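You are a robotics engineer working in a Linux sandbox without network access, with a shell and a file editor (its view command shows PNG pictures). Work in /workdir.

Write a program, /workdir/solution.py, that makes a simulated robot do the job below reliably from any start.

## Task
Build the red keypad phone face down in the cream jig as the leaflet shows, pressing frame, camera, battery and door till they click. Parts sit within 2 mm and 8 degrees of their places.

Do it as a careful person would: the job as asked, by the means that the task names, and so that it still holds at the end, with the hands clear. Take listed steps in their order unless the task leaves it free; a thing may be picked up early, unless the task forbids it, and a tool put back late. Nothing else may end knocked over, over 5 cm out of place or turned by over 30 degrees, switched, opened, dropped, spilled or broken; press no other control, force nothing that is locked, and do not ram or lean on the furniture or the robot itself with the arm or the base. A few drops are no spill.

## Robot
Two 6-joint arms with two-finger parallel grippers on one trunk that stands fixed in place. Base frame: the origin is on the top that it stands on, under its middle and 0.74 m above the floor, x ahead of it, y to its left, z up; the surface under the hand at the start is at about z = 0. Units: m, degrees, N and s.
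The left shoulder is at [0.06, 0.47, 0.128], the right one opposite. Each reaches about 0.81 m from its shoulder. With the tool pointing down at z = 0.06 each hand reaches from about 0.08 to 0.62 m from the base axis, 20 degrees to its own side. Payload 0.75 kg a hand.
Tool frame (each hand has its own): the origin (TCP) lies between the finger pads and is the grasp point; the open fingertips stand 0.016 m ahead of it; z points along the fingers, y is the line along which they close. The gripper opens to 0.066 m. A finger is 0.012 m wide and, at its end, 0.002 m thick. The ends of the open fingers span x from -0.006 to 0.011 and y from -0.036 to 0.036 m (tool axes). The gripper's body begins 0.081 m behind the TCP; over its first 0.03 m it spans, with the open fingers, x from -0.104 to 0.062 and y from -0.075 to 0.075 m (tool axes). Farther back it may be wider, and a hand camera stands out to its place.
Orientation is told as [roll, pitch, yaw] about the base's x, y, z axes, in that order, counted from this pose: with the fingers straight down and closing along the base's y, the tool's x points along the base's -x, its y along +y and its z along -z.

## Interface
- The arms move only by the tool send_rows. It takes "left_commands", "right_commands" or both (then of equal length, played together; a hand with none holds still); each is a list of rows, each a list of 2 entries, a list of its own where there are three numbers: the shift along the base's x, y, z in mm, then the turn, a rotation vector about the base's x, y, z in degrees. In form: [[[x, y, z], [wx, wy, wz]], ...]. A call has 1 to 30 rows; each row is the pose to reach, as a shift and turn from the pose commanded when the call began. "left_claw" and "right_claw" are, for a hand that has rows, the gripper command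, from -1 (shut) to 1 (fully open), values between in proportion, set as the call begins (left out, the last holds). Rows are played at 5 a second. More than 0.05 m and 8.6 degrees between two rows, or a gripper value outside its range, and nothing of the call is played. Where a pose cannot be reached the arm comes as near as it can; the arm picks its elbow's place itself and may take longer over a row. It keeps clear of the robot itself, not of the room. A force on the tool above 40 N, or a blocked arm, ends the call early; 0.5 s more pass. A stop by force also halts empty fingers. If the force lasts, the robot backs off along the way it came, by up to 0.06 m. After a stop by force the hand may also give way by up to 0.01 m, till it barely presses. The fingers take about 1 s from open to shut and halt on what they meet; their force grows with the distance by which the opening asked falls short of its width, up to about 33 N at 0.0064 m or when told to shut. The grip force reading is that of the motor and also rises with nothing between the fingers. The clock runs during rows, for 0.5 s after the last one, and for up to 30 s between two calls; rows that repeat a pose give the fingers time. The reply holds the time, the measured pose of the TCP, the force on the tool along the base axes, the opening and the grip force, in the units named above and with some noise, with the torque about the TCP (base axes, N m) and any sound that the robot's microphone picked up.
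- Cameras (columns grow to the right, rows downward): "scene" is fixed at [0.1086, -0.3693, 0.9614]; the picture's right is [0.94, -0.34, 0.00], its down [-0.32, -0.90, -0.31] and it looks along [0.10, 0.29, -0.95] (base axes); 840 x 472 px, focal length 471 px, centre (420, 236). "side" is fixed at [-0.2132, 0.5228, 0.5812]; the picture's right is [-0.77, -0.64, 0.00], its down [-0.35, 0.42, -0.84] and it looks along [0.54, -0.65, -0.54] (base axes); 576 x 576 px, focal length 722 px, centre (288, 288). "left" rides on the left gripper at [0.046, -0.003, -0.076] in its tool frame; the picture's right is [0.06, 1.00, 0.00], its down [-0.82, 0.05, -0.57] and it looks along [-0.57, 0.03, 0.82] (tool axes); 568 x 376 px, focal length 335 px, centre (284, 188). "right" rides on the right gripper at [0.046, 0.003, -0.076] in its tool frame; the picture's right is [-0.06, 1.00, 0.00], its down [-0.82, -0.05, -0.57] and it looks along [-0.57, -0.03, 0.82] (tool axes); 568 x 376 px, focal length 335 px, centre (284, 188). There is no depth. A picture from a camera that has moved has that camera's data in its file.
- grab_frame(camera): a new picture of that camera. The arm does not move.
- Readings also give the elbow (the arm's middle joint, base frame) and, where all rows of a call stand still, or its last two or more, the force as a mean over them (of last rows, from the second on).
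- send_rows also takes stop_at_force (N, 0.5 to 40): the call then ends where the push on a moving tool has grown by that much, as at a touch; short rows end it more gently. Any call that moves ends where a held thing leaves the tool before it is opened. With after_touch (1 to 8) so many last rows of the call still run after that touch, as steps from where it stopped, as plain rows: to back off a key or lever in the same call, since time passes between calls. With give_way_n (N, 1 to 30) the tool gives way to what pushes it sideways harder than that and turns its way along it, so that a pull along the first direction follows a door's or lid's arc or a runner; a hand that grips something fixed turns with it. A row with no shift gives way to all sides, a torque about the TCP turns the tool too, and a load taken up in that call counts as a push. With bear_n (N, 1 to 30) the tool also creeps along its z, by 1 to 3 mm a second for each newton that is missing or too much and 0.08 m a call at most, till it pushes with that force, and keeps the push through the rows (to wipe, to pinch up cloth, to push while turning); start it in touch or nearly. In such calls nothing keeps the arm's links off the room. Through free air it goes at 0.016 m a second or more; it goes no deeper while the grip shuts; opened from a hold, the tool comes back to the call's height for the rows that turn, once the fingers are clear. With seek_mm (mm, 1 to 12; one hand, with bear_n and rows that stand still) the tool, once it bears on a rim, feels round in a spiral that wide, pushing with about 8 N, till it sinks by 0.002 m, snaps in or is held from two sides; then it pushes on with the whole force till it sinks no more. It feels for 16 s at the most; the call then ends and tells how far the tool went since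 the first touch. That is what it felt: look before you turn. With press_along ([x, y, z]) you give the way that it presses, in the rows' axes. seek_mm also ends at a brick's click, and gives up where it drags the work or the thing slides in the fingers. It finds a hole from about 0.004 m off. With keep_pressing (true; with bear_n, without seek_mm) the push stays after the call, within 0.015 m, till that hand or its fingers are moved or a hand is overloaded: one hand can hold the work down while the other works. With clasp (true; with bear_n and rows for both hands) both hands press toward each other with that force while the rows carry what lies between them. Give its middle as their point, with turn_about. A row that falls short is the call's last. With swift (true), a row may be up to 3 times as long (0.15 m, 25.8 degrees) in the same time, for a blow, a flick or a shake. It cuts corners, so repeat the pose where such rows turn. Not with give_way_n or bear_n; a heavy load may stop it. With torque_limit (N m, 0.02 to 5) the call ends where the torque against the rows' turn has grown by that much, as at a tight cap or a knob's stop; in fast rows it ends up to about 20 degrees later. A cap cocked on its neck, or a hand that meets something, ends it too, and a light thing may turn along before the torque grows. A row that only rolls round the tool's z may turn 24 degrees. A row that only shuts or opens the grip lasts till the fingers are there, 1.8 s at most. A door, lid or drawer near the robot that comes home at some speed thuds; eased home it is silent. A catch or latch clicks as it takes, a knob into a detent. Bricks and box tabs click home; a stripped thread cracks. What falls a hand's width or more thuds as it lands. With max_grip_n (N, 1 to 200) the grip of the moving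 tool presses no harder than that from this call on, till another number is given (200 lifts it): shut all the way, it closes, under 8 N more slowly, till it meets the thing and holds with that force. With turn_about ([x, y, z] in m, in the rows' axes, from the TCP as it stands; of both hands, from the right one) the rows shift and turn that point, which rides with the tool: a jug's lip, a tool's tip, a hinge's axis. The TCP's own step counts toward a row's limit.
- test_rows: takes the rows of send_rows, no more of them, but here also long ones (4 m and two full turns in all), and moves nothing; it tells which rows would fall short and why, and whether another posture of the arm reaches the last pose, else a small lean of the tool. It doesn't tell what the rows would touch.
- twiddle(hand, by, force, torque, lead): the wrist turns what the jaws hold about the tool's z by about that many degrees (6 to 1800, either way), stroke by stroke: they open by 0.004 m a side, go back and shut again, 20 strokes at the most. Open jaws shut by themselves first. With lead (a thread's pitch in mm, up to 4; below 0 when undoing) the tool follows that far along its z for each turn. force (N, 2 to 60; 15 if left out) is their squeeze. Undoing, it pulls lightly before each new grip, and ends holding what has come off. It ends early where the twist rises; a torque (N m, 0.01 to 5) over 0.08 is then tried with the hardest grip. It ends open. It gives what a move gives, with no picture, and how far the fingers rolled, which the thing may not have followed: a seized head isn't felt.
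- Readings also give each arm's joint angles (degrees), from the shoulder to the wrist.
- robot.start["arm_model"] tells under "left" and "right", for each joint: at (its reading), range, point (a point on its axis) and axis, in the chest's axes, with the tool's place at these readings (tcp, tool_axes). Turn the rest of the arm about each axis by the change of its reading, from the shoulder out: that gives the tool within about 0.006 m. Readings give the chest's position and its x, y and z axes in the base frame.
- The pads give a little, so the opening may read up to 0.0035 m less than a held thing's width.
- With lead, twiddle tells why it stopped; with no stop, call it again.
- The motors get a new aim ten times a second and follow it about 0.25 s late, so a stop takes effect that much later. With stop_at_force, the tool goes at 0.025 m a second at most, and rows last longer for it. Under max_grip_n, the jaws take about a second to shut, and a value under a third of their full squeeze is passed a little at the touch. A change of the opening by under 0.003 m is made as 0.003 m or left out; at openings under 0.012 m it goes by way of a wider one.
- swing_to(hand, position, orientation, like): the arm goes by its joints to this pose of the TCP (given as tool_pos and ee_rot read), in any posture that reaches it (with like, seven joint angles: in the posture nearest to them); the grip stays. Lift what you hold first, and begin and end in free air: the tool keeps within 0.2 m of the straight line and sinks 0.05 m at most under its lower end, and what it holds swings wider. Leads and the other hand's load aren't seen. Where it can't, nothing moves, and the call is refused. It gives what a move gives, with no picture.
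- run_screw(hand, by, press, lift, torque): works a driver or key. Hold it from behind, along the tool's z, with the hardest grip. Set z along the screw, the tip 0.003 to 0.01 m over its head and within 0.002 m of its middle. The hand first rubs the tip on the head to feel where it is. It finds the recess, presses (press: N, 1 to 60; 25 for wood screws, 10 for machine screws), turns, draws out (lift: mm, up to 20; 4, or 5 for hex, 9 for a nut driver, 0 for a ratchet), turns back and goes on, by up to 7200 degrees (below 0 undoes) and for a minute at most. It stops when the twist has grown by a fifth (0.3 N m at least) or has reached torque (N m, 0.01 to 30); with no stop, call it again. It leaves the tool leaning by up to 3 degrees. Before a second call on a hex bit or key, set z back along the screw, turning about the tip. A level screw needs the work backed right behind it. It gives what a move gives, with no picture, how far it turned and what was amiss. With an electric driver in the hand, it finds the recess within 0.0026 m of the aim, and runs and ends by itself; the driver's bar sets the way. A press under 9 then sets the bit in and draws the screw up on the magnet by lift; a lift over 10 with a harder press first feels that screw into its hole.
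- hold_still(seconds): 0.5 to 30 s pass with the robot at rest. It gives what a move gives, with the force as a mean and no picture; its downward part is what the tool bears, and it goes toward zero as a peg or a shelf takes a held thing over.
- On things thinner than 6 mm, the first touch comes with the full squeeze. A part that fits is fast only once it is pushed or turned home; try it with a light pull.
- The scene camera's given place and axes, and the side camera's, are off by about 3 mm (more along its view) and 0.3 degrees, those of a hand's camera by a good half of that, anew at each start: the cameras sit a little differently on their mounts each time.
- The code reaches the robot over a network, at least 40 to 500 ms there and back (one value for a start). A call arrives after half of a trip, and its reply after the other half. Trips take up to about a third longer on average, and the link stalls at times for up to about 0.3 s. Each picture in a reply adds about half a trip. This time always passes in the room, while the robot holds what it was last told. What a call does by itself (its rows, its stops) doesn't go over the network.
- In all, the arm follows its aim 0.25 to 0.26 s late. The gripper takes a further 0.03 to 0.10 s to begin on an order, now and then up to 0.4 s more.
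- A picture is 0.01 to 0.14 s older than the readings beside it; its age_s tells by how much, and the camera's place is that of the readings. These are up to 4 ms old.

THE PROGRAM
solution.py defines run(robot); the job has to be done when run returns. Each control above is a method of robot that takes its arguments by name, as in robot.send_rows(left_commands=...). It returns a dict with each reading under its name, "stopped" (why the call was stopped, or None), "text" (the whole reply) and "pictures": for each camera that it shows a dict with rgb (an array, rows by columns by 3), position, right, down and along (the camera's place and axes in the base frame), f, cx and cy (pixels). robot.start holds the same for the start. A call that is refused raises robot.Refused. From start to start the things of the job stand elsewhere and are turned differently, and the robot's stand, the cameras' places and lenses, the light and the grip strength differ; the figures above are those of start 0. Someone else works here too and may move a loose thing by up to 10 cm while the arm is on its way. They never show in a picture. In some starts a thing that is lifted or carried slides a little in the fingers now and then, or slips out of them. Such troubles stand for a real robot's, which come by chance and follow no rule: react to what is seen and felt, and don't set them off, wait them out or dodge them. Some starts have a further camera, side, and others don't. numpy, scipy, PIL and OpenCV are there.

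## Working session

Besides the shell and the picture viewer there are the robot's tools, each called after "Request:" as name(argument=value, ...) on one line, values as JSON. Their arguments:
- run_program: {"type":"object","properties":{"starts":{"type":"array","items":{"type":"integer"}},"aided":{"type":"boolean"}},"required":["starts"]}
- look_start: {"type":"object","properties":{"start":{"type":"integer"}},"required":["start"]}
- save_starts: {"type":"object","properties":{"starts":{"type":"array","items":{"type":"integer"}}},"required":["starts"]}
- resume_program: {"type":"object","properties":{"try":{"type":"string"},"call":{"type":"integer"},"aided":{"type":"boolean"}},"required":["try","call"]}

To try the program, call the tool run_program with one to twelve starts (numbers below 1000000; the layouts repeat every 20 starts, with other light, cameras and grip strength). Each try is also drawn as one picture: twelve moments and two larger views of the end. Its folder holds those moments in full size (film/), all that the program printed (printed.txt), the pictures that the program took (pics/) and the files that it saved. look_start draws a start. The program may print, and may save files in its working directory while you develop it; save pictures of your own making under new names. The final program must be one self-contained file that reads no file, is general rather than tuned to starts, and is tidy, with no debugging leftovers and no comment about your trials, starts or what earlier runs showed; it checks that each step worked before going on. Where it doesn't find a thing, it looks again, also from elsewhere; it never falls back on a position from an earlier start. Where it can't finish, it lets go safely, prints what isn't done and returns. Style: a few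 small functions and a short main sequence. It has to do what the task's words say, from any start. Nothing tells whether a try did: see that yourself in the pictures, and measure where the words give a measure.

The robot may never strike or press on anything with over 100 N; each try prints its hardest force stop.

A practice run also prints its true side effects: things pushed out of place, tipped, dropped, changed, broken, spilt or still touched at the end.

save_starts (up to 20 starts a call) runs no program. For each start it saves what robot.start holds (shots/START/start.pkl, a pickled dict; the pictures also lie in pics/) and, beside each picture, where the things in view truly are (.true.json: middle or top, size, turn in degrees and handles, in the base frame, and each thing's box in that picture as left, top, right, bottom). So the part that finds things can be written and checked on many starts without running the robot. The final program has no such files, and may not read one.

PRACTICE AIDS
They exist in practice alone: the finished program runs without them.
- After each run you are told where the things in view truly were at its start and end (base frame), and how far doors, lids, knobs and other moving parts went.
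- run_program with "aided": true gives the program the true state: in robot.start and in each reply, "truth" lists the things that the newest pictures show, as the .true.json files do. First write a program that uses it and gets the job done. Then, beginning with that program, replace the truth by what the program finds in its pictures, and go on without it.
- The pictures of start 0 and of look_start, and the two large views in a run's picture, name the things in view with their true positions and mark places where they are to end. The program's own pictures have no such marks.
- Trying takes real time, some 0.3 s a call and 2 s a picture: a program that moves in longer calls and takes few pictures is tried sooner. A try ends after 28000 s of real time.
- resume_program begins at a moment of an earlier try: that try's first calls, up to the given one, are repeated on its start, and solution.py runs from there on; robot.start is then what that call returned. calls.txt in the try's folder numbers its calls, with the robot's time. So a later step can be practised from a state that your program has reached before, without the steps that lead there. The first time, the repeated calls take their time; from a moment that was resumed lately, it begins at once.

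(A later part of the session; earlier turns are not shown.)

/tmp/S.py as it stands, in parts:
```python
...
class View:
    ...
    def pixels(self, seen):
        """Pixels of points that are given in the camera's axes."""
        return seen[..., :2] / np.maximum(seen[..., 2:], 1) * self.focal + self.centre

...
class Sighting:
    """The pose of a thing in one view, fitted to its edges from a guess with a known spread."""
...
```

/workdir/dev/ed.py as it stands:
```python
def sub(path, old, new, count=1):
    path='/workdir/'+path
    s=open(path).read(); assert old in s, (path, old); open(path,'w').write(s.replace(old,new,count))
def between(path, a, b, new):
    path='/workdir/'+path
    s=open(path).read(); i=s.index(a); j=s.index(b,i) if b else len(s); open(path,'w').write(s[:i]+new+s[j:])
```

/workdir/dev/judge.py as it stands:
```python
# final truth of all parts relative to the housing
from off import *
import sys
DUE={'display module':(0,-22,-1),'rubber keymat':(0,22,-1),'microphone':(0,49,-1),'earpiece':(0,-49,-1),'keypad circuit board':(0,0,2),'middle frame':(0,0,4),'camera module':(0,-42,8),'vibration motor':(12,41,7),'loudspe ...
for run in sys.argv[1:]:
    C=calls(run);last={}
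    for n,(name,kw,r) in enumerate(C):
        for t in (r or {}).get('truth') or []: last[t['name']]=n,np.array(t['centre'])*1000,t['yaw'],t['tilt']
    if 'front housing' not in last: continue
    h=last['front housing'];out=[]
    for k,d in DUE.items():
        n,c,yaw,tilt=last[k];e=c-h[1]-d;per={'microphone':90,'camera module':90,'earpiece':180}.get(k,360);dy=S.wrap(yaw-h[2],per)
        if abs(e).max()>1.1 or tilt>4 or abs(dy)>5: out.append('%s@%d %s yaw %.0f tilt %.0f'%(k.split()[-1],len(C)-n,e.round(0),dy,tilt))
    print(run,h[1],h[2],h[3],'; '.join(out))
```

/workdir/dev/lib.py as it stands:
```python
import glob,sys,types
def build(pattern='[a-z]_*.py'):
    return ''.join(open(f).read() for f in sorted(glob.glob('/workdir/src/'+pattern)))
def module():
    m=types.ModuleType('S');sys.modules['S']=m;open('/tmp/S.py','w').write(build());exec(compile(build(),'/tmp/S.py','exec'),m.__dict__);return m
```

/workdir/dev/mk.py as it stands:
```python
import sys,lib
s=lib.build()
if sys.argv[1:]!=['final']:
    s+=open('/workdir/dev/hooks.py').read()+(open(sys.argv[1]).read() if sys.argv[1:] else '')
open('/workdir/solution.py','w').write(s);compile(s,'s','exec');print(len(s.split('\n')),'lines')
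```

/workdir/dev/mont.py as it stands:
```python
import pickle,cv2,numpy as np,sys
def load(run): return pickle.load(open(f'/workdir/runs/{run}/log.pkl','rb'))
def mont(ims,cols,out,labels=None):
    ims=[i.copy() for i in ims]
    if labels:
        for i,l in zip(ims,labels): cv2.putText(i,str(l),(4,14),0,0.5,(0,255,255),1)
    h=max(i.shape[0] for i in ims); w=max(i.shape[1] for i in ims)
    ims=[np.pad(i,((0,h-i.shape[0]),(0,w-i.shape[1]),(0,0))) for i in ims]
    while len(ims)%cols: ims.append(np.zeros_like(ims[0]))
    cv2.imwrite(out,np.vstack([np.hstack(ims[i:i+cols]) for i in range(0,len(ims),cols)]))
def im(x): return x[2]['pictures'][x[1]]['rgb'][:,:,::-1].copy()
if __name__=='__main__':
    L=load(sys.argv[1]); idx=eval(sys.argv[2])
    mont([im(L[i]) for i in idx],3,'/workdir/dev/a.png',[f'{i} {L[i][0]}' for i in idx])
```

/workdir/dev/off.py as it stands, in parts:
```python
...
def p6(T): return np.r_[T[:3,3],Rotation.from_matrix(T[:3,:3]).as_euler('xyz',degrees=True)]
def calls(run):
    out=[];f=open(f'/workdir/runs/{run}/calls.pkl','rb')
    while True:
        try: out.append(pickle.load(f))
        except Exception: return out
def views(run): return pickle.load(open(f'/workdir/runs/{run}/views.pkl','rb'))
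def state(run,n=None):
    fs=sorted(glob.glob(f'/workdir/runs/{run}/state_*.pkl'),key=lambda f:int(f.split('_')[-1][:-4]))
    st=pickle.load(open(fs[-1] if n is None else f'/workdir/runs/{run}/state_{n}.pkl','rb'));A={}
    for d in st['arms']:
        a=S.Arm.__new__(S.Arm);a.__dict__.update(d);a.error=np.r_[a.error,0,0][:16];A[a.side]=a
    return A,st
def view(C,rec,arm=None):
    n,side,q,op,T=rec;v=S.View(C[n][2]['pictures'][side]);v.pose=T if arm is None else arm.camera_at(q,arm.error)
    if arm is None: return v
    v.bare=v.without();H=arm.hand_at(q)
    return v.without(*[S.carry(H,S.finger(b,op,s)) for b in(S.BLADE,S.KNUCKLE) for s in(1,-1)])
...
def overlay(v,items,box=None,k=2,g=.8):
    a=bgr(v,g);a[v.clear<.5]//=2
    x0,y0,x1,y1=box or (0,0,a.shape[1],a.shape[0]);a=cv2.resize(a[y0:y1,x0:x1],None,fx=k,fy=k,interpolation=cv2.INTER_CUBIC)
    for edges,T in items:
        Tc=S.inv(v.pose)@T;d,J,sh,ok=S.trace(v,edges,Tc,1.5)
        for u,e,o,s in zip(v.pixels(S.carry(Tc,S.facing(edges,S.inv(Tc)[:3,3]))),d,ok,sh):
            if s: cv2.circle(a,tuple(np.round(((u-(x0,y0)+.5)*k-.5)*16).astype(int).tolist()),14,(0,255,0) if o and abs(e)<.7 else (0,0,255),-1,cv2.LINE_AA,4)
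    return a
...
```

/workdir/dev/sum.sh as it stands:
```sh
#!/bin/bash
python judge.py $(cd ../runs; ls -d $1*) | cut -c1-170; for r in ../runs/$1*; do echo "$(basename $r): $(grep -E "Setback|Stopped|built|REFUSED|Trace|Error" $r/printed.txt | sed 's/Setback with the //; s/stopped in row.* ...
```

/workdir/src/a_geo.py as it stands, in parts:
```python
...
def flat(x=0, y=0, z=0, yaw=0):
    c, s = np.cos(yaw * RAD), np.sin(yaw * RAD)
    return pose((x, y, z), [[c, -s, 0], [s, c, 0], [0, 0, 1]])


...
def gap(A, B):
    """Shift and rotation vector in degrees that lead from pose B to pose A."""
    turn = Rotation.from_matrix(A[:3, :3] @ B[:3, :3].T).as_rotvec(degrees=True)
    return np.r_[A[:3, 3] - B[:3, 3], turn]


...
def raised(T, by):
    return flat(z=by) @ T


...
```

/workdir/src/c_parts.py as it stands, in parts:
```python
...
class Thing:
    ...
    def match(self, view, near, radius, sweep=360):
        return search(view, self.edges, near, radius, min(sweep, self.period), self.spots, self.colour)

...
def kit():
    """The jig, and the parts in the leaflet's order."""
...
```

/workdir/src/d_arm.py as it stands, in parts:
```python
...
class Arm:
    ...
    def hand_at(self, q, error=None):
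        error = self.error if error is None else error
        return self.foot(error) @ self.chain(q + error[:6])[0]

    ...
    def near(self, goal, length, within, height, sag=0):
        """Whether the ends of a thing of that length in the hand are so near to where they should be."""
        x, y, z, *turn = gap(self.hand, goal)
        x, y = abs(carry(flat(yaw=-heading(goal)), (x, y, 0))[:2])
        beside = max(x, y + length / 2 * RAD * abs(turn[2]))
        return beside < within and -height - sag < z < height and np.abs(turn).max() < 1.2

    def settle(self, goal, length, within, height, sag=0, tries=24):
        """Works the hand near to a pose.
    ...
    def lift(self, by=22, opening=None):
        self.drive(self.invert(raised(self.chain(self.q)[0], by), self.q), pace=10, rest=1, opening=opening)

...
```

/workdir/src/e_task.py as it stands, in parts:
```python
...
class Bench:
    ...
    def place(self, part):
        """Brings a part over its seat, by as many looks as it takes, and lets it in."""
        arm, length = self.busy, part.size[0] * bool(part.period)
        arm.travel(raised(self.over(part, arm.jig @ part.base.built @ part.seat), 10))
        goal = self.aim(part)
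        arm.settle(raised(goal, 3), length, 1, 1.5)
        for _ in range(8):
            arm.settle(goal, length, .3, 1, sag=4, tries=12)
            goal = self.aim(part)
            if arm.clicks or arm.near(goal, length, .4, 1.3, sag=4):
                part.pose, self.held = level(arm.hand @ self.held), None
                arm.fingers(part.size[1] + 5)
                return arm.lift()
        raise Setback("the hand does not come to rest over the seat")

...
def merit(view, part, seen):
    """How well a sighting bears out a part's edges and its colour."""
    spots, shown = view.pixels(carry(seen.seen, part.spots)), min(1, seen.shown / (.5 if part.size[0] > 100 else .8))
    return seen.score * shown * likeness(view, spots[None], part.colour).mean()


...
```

```bash
cd /workdir; sed -n '/picked #459/,/FIT #521/p' runs/048_start50/printed.txt | cut -c1-200; cat dev/v4.py | head -30
```

```text
 picked #459 width 42.2 force 8.2 hold [ 0.14  0.   -0.64  0.   -0.1   0.  ]
   aim #461 0.80 hold [ 0.14  0.21  0.02  0.17 -0.12 -0.01] on seat [-0.65 -2.12  7.86 -0.02  0.4  -0.07] base [-0.07 -0.44 -0.04] true [257.  11.  25.  28. -90.   0.]
   settle True 4 calls [-0.33 -0.13 -1.19  0.06  0.17 -0.36]
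   settle True 2 calls [ 0.13  0.12 -1.37  0.02  0.21  0.05]
   aim #468 0.85 hold [ 3.23  0.19  0.13 -0.02 -1.63 -0.3 ] on seat [ 3.17 -0.07  0.95 -0.13 -1.38 -0.19] base [-0.07 -0.44 -0.04] true [259.   7.  16.  23. -90.   2.]
   settle True 10 calls [-0.19  0.08  0.56 -0.    0.09  0.05]
   aim #479 0.91 hold [ 6.92 -0.01 -0.86 -0.01 -2.82 -0.22] on seat [ 3.54  0.07  1.36 -0.01 -1.02  0.08] base [-0.07 -0.44 -0.04] true [260.   7.  17.  23. -90.   1.]
   settle True 3 calls [ 0.26  0.17 -0.13  0.13 -0.32  0.1 ]
   aim #483 0.86 hold [ 7.59  0.02 -1.3   0.08 -4.6  -0.27] on seat [ 0.83  0.12  1.6   0.24 -2.1   0.07] base [-0.07 -0.44 -0.04] true [260.  10.  17.  24. -90.   2.]
   ! #484 send_rows stopped in row 4 (left hand): the held thing left the tool; the commanded pose is now the measured one ['stopped in row 4 (left hand): the held thing left the tool; the commanded p
Setback with the circuit board: stopped in row 4 (left hand): the held thing left the tool; the commanded pose is now the measured one
 inspect #490 miss 0.98 0.72 0.72 [-0.98 -0.18  0.03] true [259.  10.  17.  20. -90.   0.]
   settle True 4 calls [-0.8   0.43 -0.91 -0.01  0.09 -0.02]
   drag [ 0.17 -0.98] 11 [ 0.1  -1.26  0.19]
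 press #510 height -0.02 F 3
 inspect #512 miss 0.41 0.76 0.76 [-0.08 -0.2   0.05] true [259.   9.  17.  20. -90.   0.]
   settle True 2 calls [ 0.08  0.1   0.01  0.05 -0.15 -0.13]
 press #519 height -0.17 F 3
 inspect #521 miss 0.81 0.75 0.75 [-0.81 -0.21 -0.03] true [259.  10.  17.  20. -90.   0.]
FIT #521 t809 circuit board
# all slips
from u1 import *
for f in sorted(glob.glob('/workdir/runs/0[34]*/printed.txt')):
    run=f.split('/')[3];L=open(f).read().split('\n')
    if not any('left the tool' in l for l in L): continue
    C=calls(run);base=0
    for i,l in enumerate(L):
        if l.startswith(' located'): name=re.match(r' located #\d+ (.*?) (left|right)',l).group(1)
        if l.startswith(' picked'): n0=int(re.search(r'#(\d+)',l).group(1))
        if l.startswith('   ! #') and 'left the tool' in l:
            n=int(re.search(r'#(\d+)',l).group(1))
            if n>=len(C): continue
            side='left' if 'left hand' in l else 'right';P=lambda k:np.array(C[k][2][side+'_tool_pos'])*1000
            t=next((C[k][2] for k in range(n+1,n+3) if C[k][2] and C[k][2].get('truth')),None)
            nxt=next((x[x.index('true'):] for x in L[i:i+12] if 'true [' in x),'')
            print(run,name[:10],'calls after lift',n-n0,'row',re.search(r'row (\d+)',l).group(1),'of',len(C[n][1][side+'_commands']),'dt %.1f'%(C[n][2]['t']-C[n0-1][2]['t']),'dist %.0f z %.0f'%(S.norm((P(n)-P(n0))[:2]),P(n)[2]-16),nxt)
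```

```bash
cd /workdir/dev; cat > /tmp/e4.py <<'E'
import sys; sys.path.insert(0,'/workdir/dev')
from ed import *
sub('src/e_task.py', """        arm.settle(raised(goal, 3), length, 1, 1.5)
        for _ in range(8):
""", """        for _ in range(8):
            if not arm.near(goal, length, 1.5, 3, sag=4):
                if gap(arm.hand, goal)[2] < 3:
                    arm.lift(5)
                arm.settle(raised(goal, 3), length, 1, 1.5)
""")
E
python /tmp/e4.py; python mk.py y1.py
```

```text
1364 lines
```

Request:
run_program(starts=[43,50,45,46], aided=true)

```text
start 43: the program ran to its end; ended at 1108 s after 727 calls; force stops 0; side effects: none; picture: runs/049_start43/film.png
truly, at the start (base frame, m): front housing middle [0.122, 0.035, 0.02], turned -68.0 degrees; rubber keymat middle [0.18, 0.098, 0.018], turned -68.0 degrees; display module middle [0.209, 0.028, 0.018], turned -68.0 degrees; keypad circuit board middle [0.269, 0.094, 0.017], turned -68.0 degrees; loudspeaker middle [0.233, -0.276, 0.018], turned -97.0 degrees; sim card middle [0.221, -0.38, 0.016], turned -97.0 degrees; middle frame middle [0.103, -0.123, 0.005], turned 133.0 degrees; keypad battery middle [0.305, -0.334, 0.019], turned -97.0 degrees; battery door middle [0.436, -0.049, 0.004], turned -118.0 degrees; top cap middle [0.455, 0.51, 0.013], turned -90.0 degrees; bottom cap middle [0.365, 0.51, 0.005], turned -90.0 degrees; charging board middle [0.396, 0.36, 0.021], turned -90.0 degrees; copper contact plate middle [0.318, 0.36, 0.021], turned -90.0 degrees; power bank leaflet middle [0.619, 0.51, 0.133], turned -90.0 degrees; circuit parts rest middle [0.318, 0.325, 0.008], turned -90.0 degrees; spring plate middle [0.24, 0.36, 0.018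], turned -90.0 degrees
truly, at the end (base frame, m): front housing middle [0.26, -0.09, 0.016], turned -90.0 degrees; rubber keymat middle [0.259, -0.069, 0.015], turned -90.0 degrees; display module middle [0.259, -0.113, 0.015], turned -90.0 degrees; keypad circuit board middle [0.259, -0.091, 0.018], turned -90.0 degrees; loudspeaker middle [0.251, -0.05, 0.024], turned -102.0 degrees; sim card middle [0.26, -0.091, 0.022], turned -90.0 degrees; middle frame middle [0.26, -0.09, 0.02], turned -90.0 degrees; keypad battery middle [0.26, -0.09, 0.025], turned -90.0 degrees; battery door middle [0.26, -0.09, 0.025], turned -90.0 degrees; spring plate middle [0.24, 0.36, 0.018], turned -90.0 degrees; copper contact plate middle [0.318, 0.36, 0.021], turned -90.0 degrees; small parts rest middle [0.235, -0.326, 0.008], turned -97.0 degrees; circuit parts rest middle [0.318, 0.325, 0.008], turned -90.0 degrees; charge indicator middle [0.235, 0.265, 0.014], turned -90.0 degrees; torch module middle [0.29, 0.265, 0.014], turned -90.0 degrees; charging board middle [0.396, 0.36, 0.021], turned -90.0 degrees

start 50: the program ran to its end; ended at 1639 s after 1043 calls; force stops 0; side effects: none; picture: runs/049_start50/film.png
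truly, at the start (base frame, m): front housing middle [0.217, 0.192, 0.02], turned -83.0 degrees; rubber keymat middle [0.29, 0.237, 0.018], turned -83.0 degrees; display module middle [0.299, 0.162, 0.018], turned -83.0 degrees; earpiece middle [0.225, -0.127, 0.018], turned -89.0 degrees; microphone middle [0.226, -0.177, 0.018], turned -89.0 degrees; keypad circuit board middle [0.374, 0.21, 0.017], turned -83.0 degrees; loudspeaker middle [0.299, -0.126, 0.018], turned -89.0 degrees; vibration motor middle [0.3, -0.181, 0.018], turned -89.0 degrees; sim card middle [0.301, -0.231, 0.016], turned -89.0 degrees; middle frame middle [0.166, 0.038, 0.005], turned 37.0 degrees; camera module middle [0.227, -0.227, 0.019], turned -89.0 degrees; keypad battery middle [0.378, -0.175, 0.019], turned -89.0 degrees; battery door middle [0.348, 0.021, 0.004], turned -93.0 degrees; small parts rest middle [0.308, -0.176, 0.008], turned -89.0 degrees; housing parts rest middle [0.296, 0.201, 0.008], turned -83.0 degrees; keypad phone leaflet middle [0.585, 0.008, 0.133], turned -93.0 degrees
truly, at the end (base frame, m): front housing middle [0.26, 0.011, 0.016], turned -90.0 degrees; rubber keymat middle [0.259, 0.032, 0.015], turned -90.0 degrees; display module middle [0.26, -0.011, 0.015], turned -90.0 degrees; earpiece middle [0.259, -0.038, 0.015], turned -90.0 degrees; microphone middle [0.259, 0.06, 0.015], turned -90.0 degrees; keypad circuit board middle [0.26, 0.011, 0.018], turned -90.0 degrees; loudspeaker middle [0.251, 0.052, 0.024], turned -90.0 degrees; vibration motor middle [0.272, 0.052, 0.023], turned -88.0 degrees; sim card middle [0.26, 0.01, 0.022], turned -90.0 degrees; middle frame middle [0.26, 0.011, 0.02], turned -90.0 degrees; camera module middle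 [0.26, -0.031, 0.024], turned -89.0 degrees; keypad battery middle [0.26, 0.011, 0.025], turned -90.0 degrees; battery door middle [0.26, 0.011, 0.025], turned -90.0 degrees; charge indicator middle [0.235, 0.365, 0.014], turned -90.0 degrees; torch module middle [0.29, 0.365, 0.014], turned -90.0 degrees; spring plate middle [0.24, 0.46, 0.018], turned -90.0 degrees

start 45: the program ran to its end; ended at 1108 s after 726 calls; force stops 0; side effects: none; picture: runs/049_start45/film.png
truly, at the start (base frame, m): front housing middle [0.232, 0.215, 0.02], turned -89.0 degrees; rubber keymat middle [0.31, 0.253, 0.018], turned -89.0 degrees; display module middle [0.311, 0.177, 0.018], turned -89.0 degrees; earpiece middle [0.25, -0.12, 0.018], turned -107.0 degrees; microphone middle [0.236, -0.168, 0.018], turned -107.0 degrees; keypad circuit board middle [0.39, 0.217, 0.017], turned -89.0 degrees; loudspeaker middle [0.321, -0.142, 0.018], turned -107.0 degrees; vibration motor middle [0.305, -0.195, 0.018], turned -107.0 degrees; sim card middle [0.29, -0.243, 0.016], turned -107.0 degrees; middle frame middle [0.353, 0.044, 0.005], turned -89.0 degrees; camera module middle [0.221, -0.216, 0.019], turned -107.0 degrees; keypad battery middle [0.381, -0.213, 0.019], turned -107.0 degrees; battery door middle [0.441, 0.045, 0.004], turned -107.0 degrees; small parts rest middle [0.314, -0.192, 0.008], turned -107.0 degrees; housing parts rest middle [0.312, 0.216, 0.008], turned -89.0 degrees; button cap middle [0.34, 0.365, 0.015], turned -90.0 degrees
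truly, at the end (base frame, m): front housing middle [0.26, 0.01, 0.016], turned -90.0 degrees; rubber keymat middle [0.26, 0.032, 0.015], turned -90.0 degrees; display module middle [0.259, -0.012, 0.015], turned -90.0 degrees; earpiece middle [0.259, -0.039, 0.015], turned -90.0 degrees; microphone middle [0.259, 0.059, 0.015], turned -90.0 degrees; keypad circuit board middle [0.259, 0.01, 0.018], turned -90.0 degrees; loudspeaker middle [0.25, 0.05, 0.024], turned -91.0 degrees; vibration motor middle [0.271, 0.05, 0.023], turned -91.0 degrees; sim card middle [0.259, 0.009, 0.022], turned -90.0 degrees; middle frame middle [0.26, 0.01, 0.02], turned -90.0 degrees; camera module middle [0.26, -0.032, 0.024], turned -90.0 degrees; keypad battery middle [0.26, 0.01, 0.025], turned -90.0 degrees; battery door middle [0.26, 0.01, 0.025], turned -90.0 degrees; charge indicator middle [0.235, 0.365, 0.014], turned -90.0 degrees; torch module middle [0.29, 0.365, 0.014], turned -90.0 degrees; spring plate middle [0.24, 0.46, 0.018], turned -90.0 degrees

start 46: the program ran to its end; ended at 3305 s after 1751 calls; force stops 0; side effects: none; picture: runs/049_start46/film.png
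truly, at the start (base frame, m): front housing middle [0.121, 0.141, 0.02], turned -76.0 degrees; rubber keymat middle [0.188, 0.196, 0.018], turned -76.0 degrees; display module middle [0.206, 0.122, 0.018], turned -76.0 degrees; keypad circuit board middle [0.274, 0.179, 0.017], turned -76.0 degrees; loudspeaker middle [0.238, -0.225, 0.018], turned -94.0 degrees; sim card middle [0.231, -0.33, 0.016], turned -94.0 degrees; middle frame middle [0.302, -0.076, 0.005], turned -108.0 degrees; keypad battery middle [0.313, -0.28, 0.019], turned -94.0 degrees; battery door middle [0.394, -0.005, 0.004], turned -87.0 degrees; keypad phone leaflet middle [0.567, -0.095, 0.133], turned -93.0 degrees; housing parts rest middle [0.199, 0.16, 0.008], turned -76.0 degrees; small parts rest middle [0.243, -0.275, 0.008], turned -94.0 degrees; port cover middle [0.345, 0.315, 0.02], turned -90.0 degrees; button cap middle [0.29, 0.315, 0.015], turned -90.0 degrees; charge indicator middle [0.185, 0.315, 0.014], turned -90.0 degrees; circuit parts rest middle [0.268, 0.375, 0.008], turned -90.0 degrees
truly, at the end (base frame, m): front housing middle [0.21, -0.04, 0.016], turned -90.0 degrees; rubber keymat middle [0.209, -0.018, 0.015], turned -90.0 degrees; display module middle [0.209, -0.063, 0.015], turned -90.0 degrees; keypad circuit board middle [0.209, -0.041, 0.018], turned -90.0 degrees; loudspeaker middle [0.2, 0.001, 0.024], turned -87.0 degrees; sim card middle [0.21, -0.041, 0.022], turned -90.0 degrees; middle frame middle [0.21, -0.04, 0.02], turned -90.0 degrees; camera module middle [0.21, -0.082, 0.024], turned -90.0 degrees; keypad battery middle [0.21, -0.04, 0.025], turned -90.0 degrees; battery door middle [0.21, -0.04, 0.025], turned -90.0 degrees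; copper contact plate middle [0.268, 0.41, 0.021], turned -90.0 degrees; spring plate middle [0.19, 0.41, 0.018], turned -90.0 degrees; circuit parts rest middle [0.268, 0.375, 0.008], turned -90.0 degrees; torch module middle [0.24, 0.315, 0.014], turned -90.0 degrees; button cap middle [0.29, 0.315, 0.015], turned -90.0 degrees; charging board middle [0.346, 0.41, 0.021], turned -90.0 degrees
```

```bash
cd /workdir/dev; ./sum.sh 049; for s in 43 50 45 46; do echo == $s; grep -E "DROP|shoved|TROUBLE|Setback" ../runs/049_start$s/printed.txt | grep -v purpose | cut -c1-150; done
```

```text
049_start43 [260. -90.  16.] -90.0 0 module@171 [-106. -229.   -9.] yaw -7 tilt 61; loudspeaker@1 [ 0. -1.  0.] yaw -12 tilt 0
049_start45 [260.  10.  16.] -90.0 0 card@1 [-1. -1.  0.] yaw 0 tilt 180
049_start46 [210. -40.  16.] -90.0 0 
049_start50 [260.  11.  16.] -90.0 0 card@1 [ 0. -1.  0.] yaw 0 tilt 180
049_start43: 1 front housing: dropped on purpose|1 display: dropped on purpose|1 circuit board: dropped on purpose|1 middle frame: dropped on purpose|1 camera: the fingers missed it|1 SIM card: dropped on purpose|1 battery: dropped on purpose|1 battery door: dropped on purpose|1 The phone is built.|
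049_start45: 1 front housing: dropped on purpose|1 display: dropped on purpose|1 keymat: dropped on purpose|1 middle frame: dropped on purpose|1 middle frame: the fingers missed it|1 SIM card: dropped on purpose|1 battery: dropped on purpose|1 The phone is built.|
049_start46: 1 front housing: dropped on purpose|1 display: dropped on purpose|1 display: the fingers do not get round it|2 display: the fingers missed it|1 circuit board: dropped on purpose|2 circuit board: the fingers do not get round it|1 circuit board: the fingers missed it|1 middle frame: dropped on purpose|1 middle frame: the fingers missed it|1 SIM card: dropped on purpose|1 battery: dropped on purpose|1 battery door: dropped on purpose|1 The phone is built.|
049_start50: 1 front housing: dropped on purpose|1 keymat: dropped on purpose|1 circuit board: dropped on purpose|1 circuit board: the fingers missed it|1 circuit board: the fingers do not get round it|1 circuit board: the fingers missed it|2 circuit board: the fingers do not get round it|1 SIM card: dropped on purpose|1 battery: dropped on purpose|1 battery door: dropped on purpose|1 The phone is built.|
== 43
DROP #63 front housing f 0.90 [249.36 -75.55  41.07 -88.17] true [248. -75.  12.  23. -87.   2.]
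DROP #122 display f 0.84 [255.05 -87.69  44.3  -86.9 ] true [255. -89.  15.  18. -86.   0.]
DROP #283 circuit board f 0.97 [259.91 -84.5   41.85 -89.2 ] true [262. -82.  16.  23. -88.   2.]
DROP #337 middle frame f 0.28 [ 138.98 -107.16   41.9   170.12] true [ 141. -107.    0.    9.  170.    0.]
Setback with the camera: the fingers missed it
TROUBLE looked too long for the camera
DROP #558 SIM card f 0.26 [ 252.99 -317.96   56.71  -94.86] true [ 256. -318.    8.    9.  -95.    0.]
DROP #609 battery f 0.39 [ 310.93 -243.58   46.61  -94.1 ] true [ 313. -242.    0.   15.  -97.   10.]
DROP #683 battery door f 0.46 [ 352.78  -54.83   44.06 -104.94] true [ 354.  -53.    0.    8. -105.    0.]
== 50
DROP #62 front housing f 0.16 [224.28 151.09  44.23 -85.8 ] true [227. 159.  16.  23. -86.   0.]
DROP #154 keymat f 0.12 [291.49 201.51  44.21 -85.17] true [293. 212.   8.  21. -84.  15.]
DROP #285 circuit board f 0.70 [304.52  53.71  44.16 -89.12] true [306.  62.   0.  19. -93.  21.]
Setback with the circuit board: the fingers missed it
 shoved #357 battery door [381.61  -8.19   0.62 -91.5 ]
Setback with the circuit board: the fingers do not get round it
 shoved #411 circuit board [332.2   56.59   0.48 -88.9 ]
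Setback with the circuit board: the fingers missed it
 shoved #465 circuit board [333.86  63.17   0.22 -89.89]
Setback with the circuit board: the fingers do not get round it
 shoved #518 circuit board [334.72  44.61   1.29 -90.51]
Setback with the circuit board: the fingers do not get round it
 shoved #598 battery door [413.72 -18.81   0.23 -93.54]
DROP #849 SIM card f 0.20 [ 302.96 -186.73   50.46  -88.93] true [ 325. -169.    8.    9.  -84.  180.]
DROP #930 battery f 0.32 [ 348.56 -116.25   43.83  -88.66] true [ 353. -108.    8.   13.  -89.    0.]
DROP #994 battery door f 0.42 [344.16   4.6   43.24 -91.38] true [348.  13.   0.   8. -91.   0.]
== 45
DROP #62 front housing f 0.99 [258.6   10.18  41.37 -91.11] true [263.   7.  12.  23. -86.   2.]
DROP #119 display f 0.19 [309.18 137.7   46.26 -90.95] true [308. 137.   0.  17. -89.  19.]
DROP #175 keymat f 0.16 [315.15 215.66  46.59 -90.84] true [314. 217.   8.  11. -90.   0.]
DROP #354 middle frame f 0.48 [305.14  21.11  38.86 -90.78] true [306.  24.   0.  25. -90.  21.]
Setback with the middle frame: the fingers missed it
 shoved #429 middle frame [343.63 -15.83   1.29 -91.44]
DROP #592 SIM card f 0.18 [ 293.61 -199.55   48.55 -104.92] true [ 261. -186.    8.    9.  -61.  180.]
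DROP #642 battery f 0.28 [ 358.92 -148.17   42.57 -102.87] true [ 363. -145.    8.   13. -102.    0.]
== 46
DROP #65 front housing f 0.54 [167.43  29.37  50.46 -82.71] true [165.  27.   1.  28. -98.  16.]
DROP #126 display f 0.63 [215.3   -6.8   49.91 -84.44] true [214.  -5.  13.  23. -83.   8.]
Setback with the display: the fingers do not get round it
 shoved #222 display [202.74  42.74  -1.96 -83.05]
TROUBLE looked too long for the display
Setback with the display: the fingers missed it
 shoved #894 display [125.74 -63.18   3.14  88.91]
Setback with the display: the fingers missed it
 shoved #963 display [201.78 -27.05  13.78 -90.52]
DROP #1078 circuit board f 0.66 [248.52  21.6   49.14 -85.02] true [257.  24.   0.  18. -89.  21.]
Setback with the circuit board: the fingers do not get round it
 shoved #1137 circuit board [273.96  33.73   4.43 -88.7 ]
Setback with the circuit board: the fingers do not get round it
 shoved #1184 circuit board [268.67  39.39   0.97 -87.7 ]
Setback with the circuit board: the fingers missed it
 shoved #1230 circuit board [281.1   45.38   0.36 -86.87]
DROP #1307 middle frame f 0.26 [ 274.15  -66.88   38.75 -102.83] true [274. -64.   0.  21. -96.  15.]
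Setback with the middle frame: the fingers missed it
 shoved #1368 middle frame [289.46 -41.61   0.62 -90.69]
DROP #1528 SIM card f 0.89 [226.57 -74.03  51.41 -90.23] true [206. -64.  23.  26. -89.   7.]
DROP #1593 battery f 0.60 [187.09 -51.44  42.26 -73.17] true [162. -51.   0.  18. -90.  23.]
DROP #1701 battery door f 0.64 [279.27 -13.48  46.5  -88.85] true [278. -11.   0.   8. -89.   0.]
```

```bash
cd /workdir/dev; sed -n '/FIT.*middle frame/,/looked too long/p' ../runs/049_start43/printed.txt | head -30 | cut -c1-220; cat v2.py; grep -E "^cal" ../runs/049_start43/printed.txt
```

```text
FIT #382 t586 middle frame
   rec #384 camera 0.82 [ 150.94 -367.3    24.17    0.38    0.28  -96.82]
   rec #388 camera None None
   examine failed #388 [ 149.04 -369.39   16.    -95.71] true [ 148. -366.   16.   22.  -97.    0.]
   rec #390 camera 0.77 [ 150.34 -367.24   23.37    0.4    -0.39  -95.19]
   rec #394 camera 0.82 [ 149.43 -366.96   23.21    0.47   -0.45  -94.22]
   tri 0.75 [ 148.94 -366.87   22.2     2.03   -1.31  -95.38]
 located #394 camera right [ 148.94 -366.87   22.2   -95.38] true [ 148. -366.   16.   22.  -97.    0.]
   settle True 4 calls [ 0.29 -0.07  0.26 -0.23 -0.46 -0.18]
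Setback with the camera: the fingers missed it
   rec #404 camera 0.82 [ 148.96 -358.03    9.09  -35.85  -13.5  -124.03]
   rec #408 camera 0.68 [ 153.27 -359.32    8.81   -0.08   -0.18 -132.91]
   tri 0.38 [ 153.94 -359.02   13.45  -20.71   -7.75 -134.35]
   examine failed #408 [ 148.94 -366.87   16.    -95.38] true [ 154. -361.    8.   22.  -97.   61.]
   rec #410 camera 0.82 [ 148.55 -358.68    8.05  -31.2   -17.37 -121.16]
   rec #413 camera None None
   examine failed #413 [ 153.27 -359.32    8.81 -132.91] true [ 154. -361.    8.   22.  -97.   61.]
   rec #415 camera 0.84 [ 147.2  -358.35    6.38  -35.57  -13.25 -121.7 ]
   rec #418 camera None None
   examine failed #418 [ 148.55 -358.68    8.05 -121.16] true [ 154. -361.    8.   22.  -97.   61.]
   rec #422 camera None None
   examine failed #422 [ 222.16 -370.28   16.   -131.7 ] true [ 154. -361.    8.   22.  -97.   61.]
   rec #427 camera None None
   examine failed #427 [ 240.67  267.13    0.   -121.7 ] true [ 154. -361.    8.   22.  -97.   61.]
   rec #433 camera None None
   examine failed #433 [ 222.34 -370.92   16.   -101.7 ] true [ 154. -361.    8.   22.  -97.   61.]
   rec #437 camera None None
   examine failed #437 [ 156.3  -360.92   16.   -121.7 ] true [ 154. -361.    8.   22.  -97.   61.]
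   rec #439 camera None None
   examine failed #439 [ 223.33 -372.75   16.   -151.7 ] true [ 154. -361.    8.   22.  -97.   61.]
from u1 import *
run,a,b_=sys.argv[1],int(sys.argv[2]),int(sys.argv[3]);side=sys.argv[4];name=sys.argv[5]
C=calls(run);A,st=state(run);arm=A[side]
for n in range(a,b_):
    nm,kw,r=C[n]
    if r is None or nm=='grab_frame': print(n,nm);continue
    arm.read(r);T={t['name']:t for t in r['truth']};t=T.get(name)
    print(n,nm[:4],len(kw.get(side+'_commands',[])),p6(arm.hand).round(1),'q',arm.q.round(1),'op %.0f'%arm.opening,'F',r[side+'_wrist_force'],t and (np.array(t['centre'])*1000).round(),t and t['tilt'],r['stopped'] or '')
cal right [ 0.36 -0.56  0.1  -2.    2.22  0.46  0.68 -1.13  4.06 -0.07 -0.35  0.11 -0.59  0.2   4.45  2.8 ] [258.34 -89.75  11.85   0.     0.01 -90.11] t 52.8
cal left [ 0.67  0.46 -0.47 -1.89  0.14  0.68 -1.61 -0.58  0.22 -0.16  0.09 -0.06  0.05 -0.11 -2.16 -1.4 ] [258.34 -89.75  12.02  -0.     0.   -90.24] t 78.3
calls 727 sim 1107.6 real 1208 cpu 101 fitted 12                                                                                                                                                                                                                                                                                                                                                                                                                                                                                                                                                                                                                                                                                                                                                                                                                                                                                                                                                                                                                                                                                                                                                                                                                                                                                                                                                                                                                              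                                                                                                                                                                                                                                                                                                                                                                                                                                                                                                                                                                                                                                                                                                                                                                                                                                                                                                                                                                                                                                                                                                                                                                                                                                                                                                                                                                                                                                                                                                                                                                                                                                                                                           
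```

```bash
cd /workdir/dev; cat > /tmp/c3.py <<'E'
import sys; sys.path.insert(0,'/workdir/dev')
from off import *
run='049_start43';C=calls(run);A,st=state(run);arm=A['right'];jig,parts=S.kit();p=parts[7];ims=[]
for rec in views(run):
    if rec[0] in (384,388,390,394):
        v=view(C,rec,arm);print(rec[0],rec[2].round(1),p6(arm.hand_at(rec[2])),rec[3])
        for z in (16,23):
            T=S.flat(149,-367,z,-96);g=p.match(v,T,15,30)[1];s=S.Sighting(v,p.edges,g,(3,3,2.5,1,1,4),(6,4,3,2,1.5,1.5));print('  ',z,p6(s.pose),'%.2f %.2f'%(s.score,S.merit(v,p,s)))
            u=v.pixels(s.seen[:3,3]).astype(int);ims.append(cv2.resize(overlay(v,[(p.edges,s.pose)],(max(0,u[0]-35),max(0,u[1]-45),u[0]+35,u[1]+25),5),(350,350)))
cv2.imwrite('a.png',np.vstack([np.hstack(ims[0::2]),np.hstack(ims[1::2])]))
E
python /tmp/c3.py; python v2.py 049_start43 383 403 right "camera module" | cut -c1-200
```

```text
384 [ 40.9 -12.7 139.9  -0.9  74.4 -95.5] [ 182.05 -382.82   55.14   24.12    0.53  137.56] 65.9
   16 [ 145.34 -366.14   15.42   -0.19    0.05  -89.42] 0.59 0.39
   23 [ 150.98 -367.33   24.22    0.39    0.32  -97.87] 0.84 0.84
388 [ 43.1 -13.5 140.7  -1.5  73.5 -86.2] [ 179.37 -380.78   54.05   22.82    4.76  131.63] 24.5
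   16 [ 146.6  -366.05   15.6    -0.24    0.15  -89.68] 0.52 0.24
   23 [ 151.03 -367.09   22.37   -0.09    0.21  -85.13] 0.43 0.23
390 [ 40.5 -12.8 139.9  -1.   75.1 -96.9] [ 181.38 -385.27   56.29   24.68   -0.01  138.42] 65.9
   16 [ 145.23 -366.08   15.13   -0.03    0.18  -88.71] 0.41 0.25
   23 [ 149.95 -367.15   22.88    0.38   -0.39  -94.82] 0.75 0.75
394 [ 43.1 -13.5 140.5  -1.5  73.9 -85.4] [ 179.15 -381.     55.18   22.97    5.05  130.82] 25.5
   16 [ 144.54 -366.37   15.36    0.1    -0.06  -83.33] 0.48 0.35
   23 [ 149.71 -367.82   22.63   -0.02   -0.03  -88.19] 0.45 0.30
383 send 11 [ 182.1 -382.8   55.1   24.1    0.5  137.6] q [ 40.9 -12.7 139.9  -0.9  74.4 -95.5] op 66 F [2.9, 4.3, -1.0] None None 
384 grab_frame
385 send 10 [ 179.6 -380.5   54.    22.9    4.8  131.6] q [ 43.1 -13.3 140.6  -1.5  73.6 -86.2] op 37 F [3.1, 1.7, 0.4] [ 148. -366.   19.] 0 
386 swin 0 [ 179.2 -380.9   54.1   22.9    4.8  131.6] q [ 43.1 -13.5 140.7  -1.5  73.6 -86.2] op 28 F [-2.1, -1.5, -0.6] [ 148. -366.   19.] 0 
387 swin 0 [ 179.4 -380.8   54.    22.8    4.8  131.6] q [ 43.1 -13.5 140.7  -1.5  73.5 -86.2] op 24 F [-2.6, -1.3, -0.4] [ 148. -366.   19.] 0 
388 grab_frame
389 send 3 [ 181.4 -385.3   56.3   24.7   -0.   138.4] q [ 40.5 -12.8 139.9  -1.   75.1 -96.9] op 66 F [-5.0, -2.1, -0.5] [ 148. -366.   19.] 0 
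390 grab_frame
391 send 10 [ 179.2 -381.    55.2   23.     5.1  130.8] q [ 43.1 -13.5 140.5  -1.5  74.  -85.4] op 41 F [4.4, 2.7, 0.3] [ 148. -366.   19.] 0 
392 swin 0 [ 179.2 -381.1   55.1   23.     5.1  130.8] q [ 43.1 -13.5 140.5  -1.5  73.9 -85.4] op 26 F [-0.1, -1.1, -2.1] [ 148. -366.   19.] 0 
393 swin 0 [ 179.2 -381.    55.2   23.     5.1  130.8] q [ 43.1 -13.5 140.5  -1.5  73.9 -85.4] op 26 F [-0.5, -0.8, -2.3] [ 148. -366.   19.] 0 
394 grab_frame
395 send 12 [ 150.4 -364.6   22.6   -0.3   17.4   84.4] q [ 61.3 -16.2 149.2  -5.6  60.8 -18.9] op 26 F [0.7, -0.2, 0.7] [ 148. -366.   19.] 0 
396 send 4 [ 149.9 -365.    23.    -0.3   17.4   84.4] q [ 61.4 -16.4 149.3  -5.6  61.  -18.8] op 26 F [1.7, 0.8, -1.2] [ 148. -366.   19.] 0 
397 send 4 [ 149.2 -365.6   23.5   -0.3   17.3   84.4] q [ 61.5 -16.7 149.4  -5.6  61.1 -18.7] op 26 F [0.1, -0.8, 0.6] [ 148. -366.   19.] 0 
398 send 4 [ 149.  -366.5   23.    -0.3   17.5   84.4] q [ 61.5 -16.6 149.5  -5.7  61.1 -18.7] op 26 F [-1.9, -2.1, -1.1] [ 148. -366.   19.] 0 
399 send 1 [ 148.9 -366.5   23.    -0.1   17.6   84.7] q [ 61.4 -16.5 149.5  -5.6  61.1 -19. ] op 0 F [-0.6, -0.7, 0.0] [ 154. -361.   15.] 61 
400 send 1 [ 148.7 -366.4   23.    -0.    17.5   84.7] q [ 61.4 -16.5 149.5  -5.5  61.1 -19.1] op 15 F [-3.0, -1.2, -0.3] [ 154. -361.   15.] 61 
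401 send 6 [ 148.3 -366.5   52.1   -0.1   17.4   84.5] q [ 61.4 -21.8 146.6  -5.   69.1 -20.1] op 15 F [-0.7, -0.2, -3.0] [ 154. -361.   15.] 61 
402 swin 0 [ 149.  -365.8   52.7   -0.2   17.3   84.5] q [ 61.4 -21.8 146.4  -5.1  69.1 -20.1] op 15 F [-0.3, -1.6, -3.9] [ 154. -361.   15.] 61 
```

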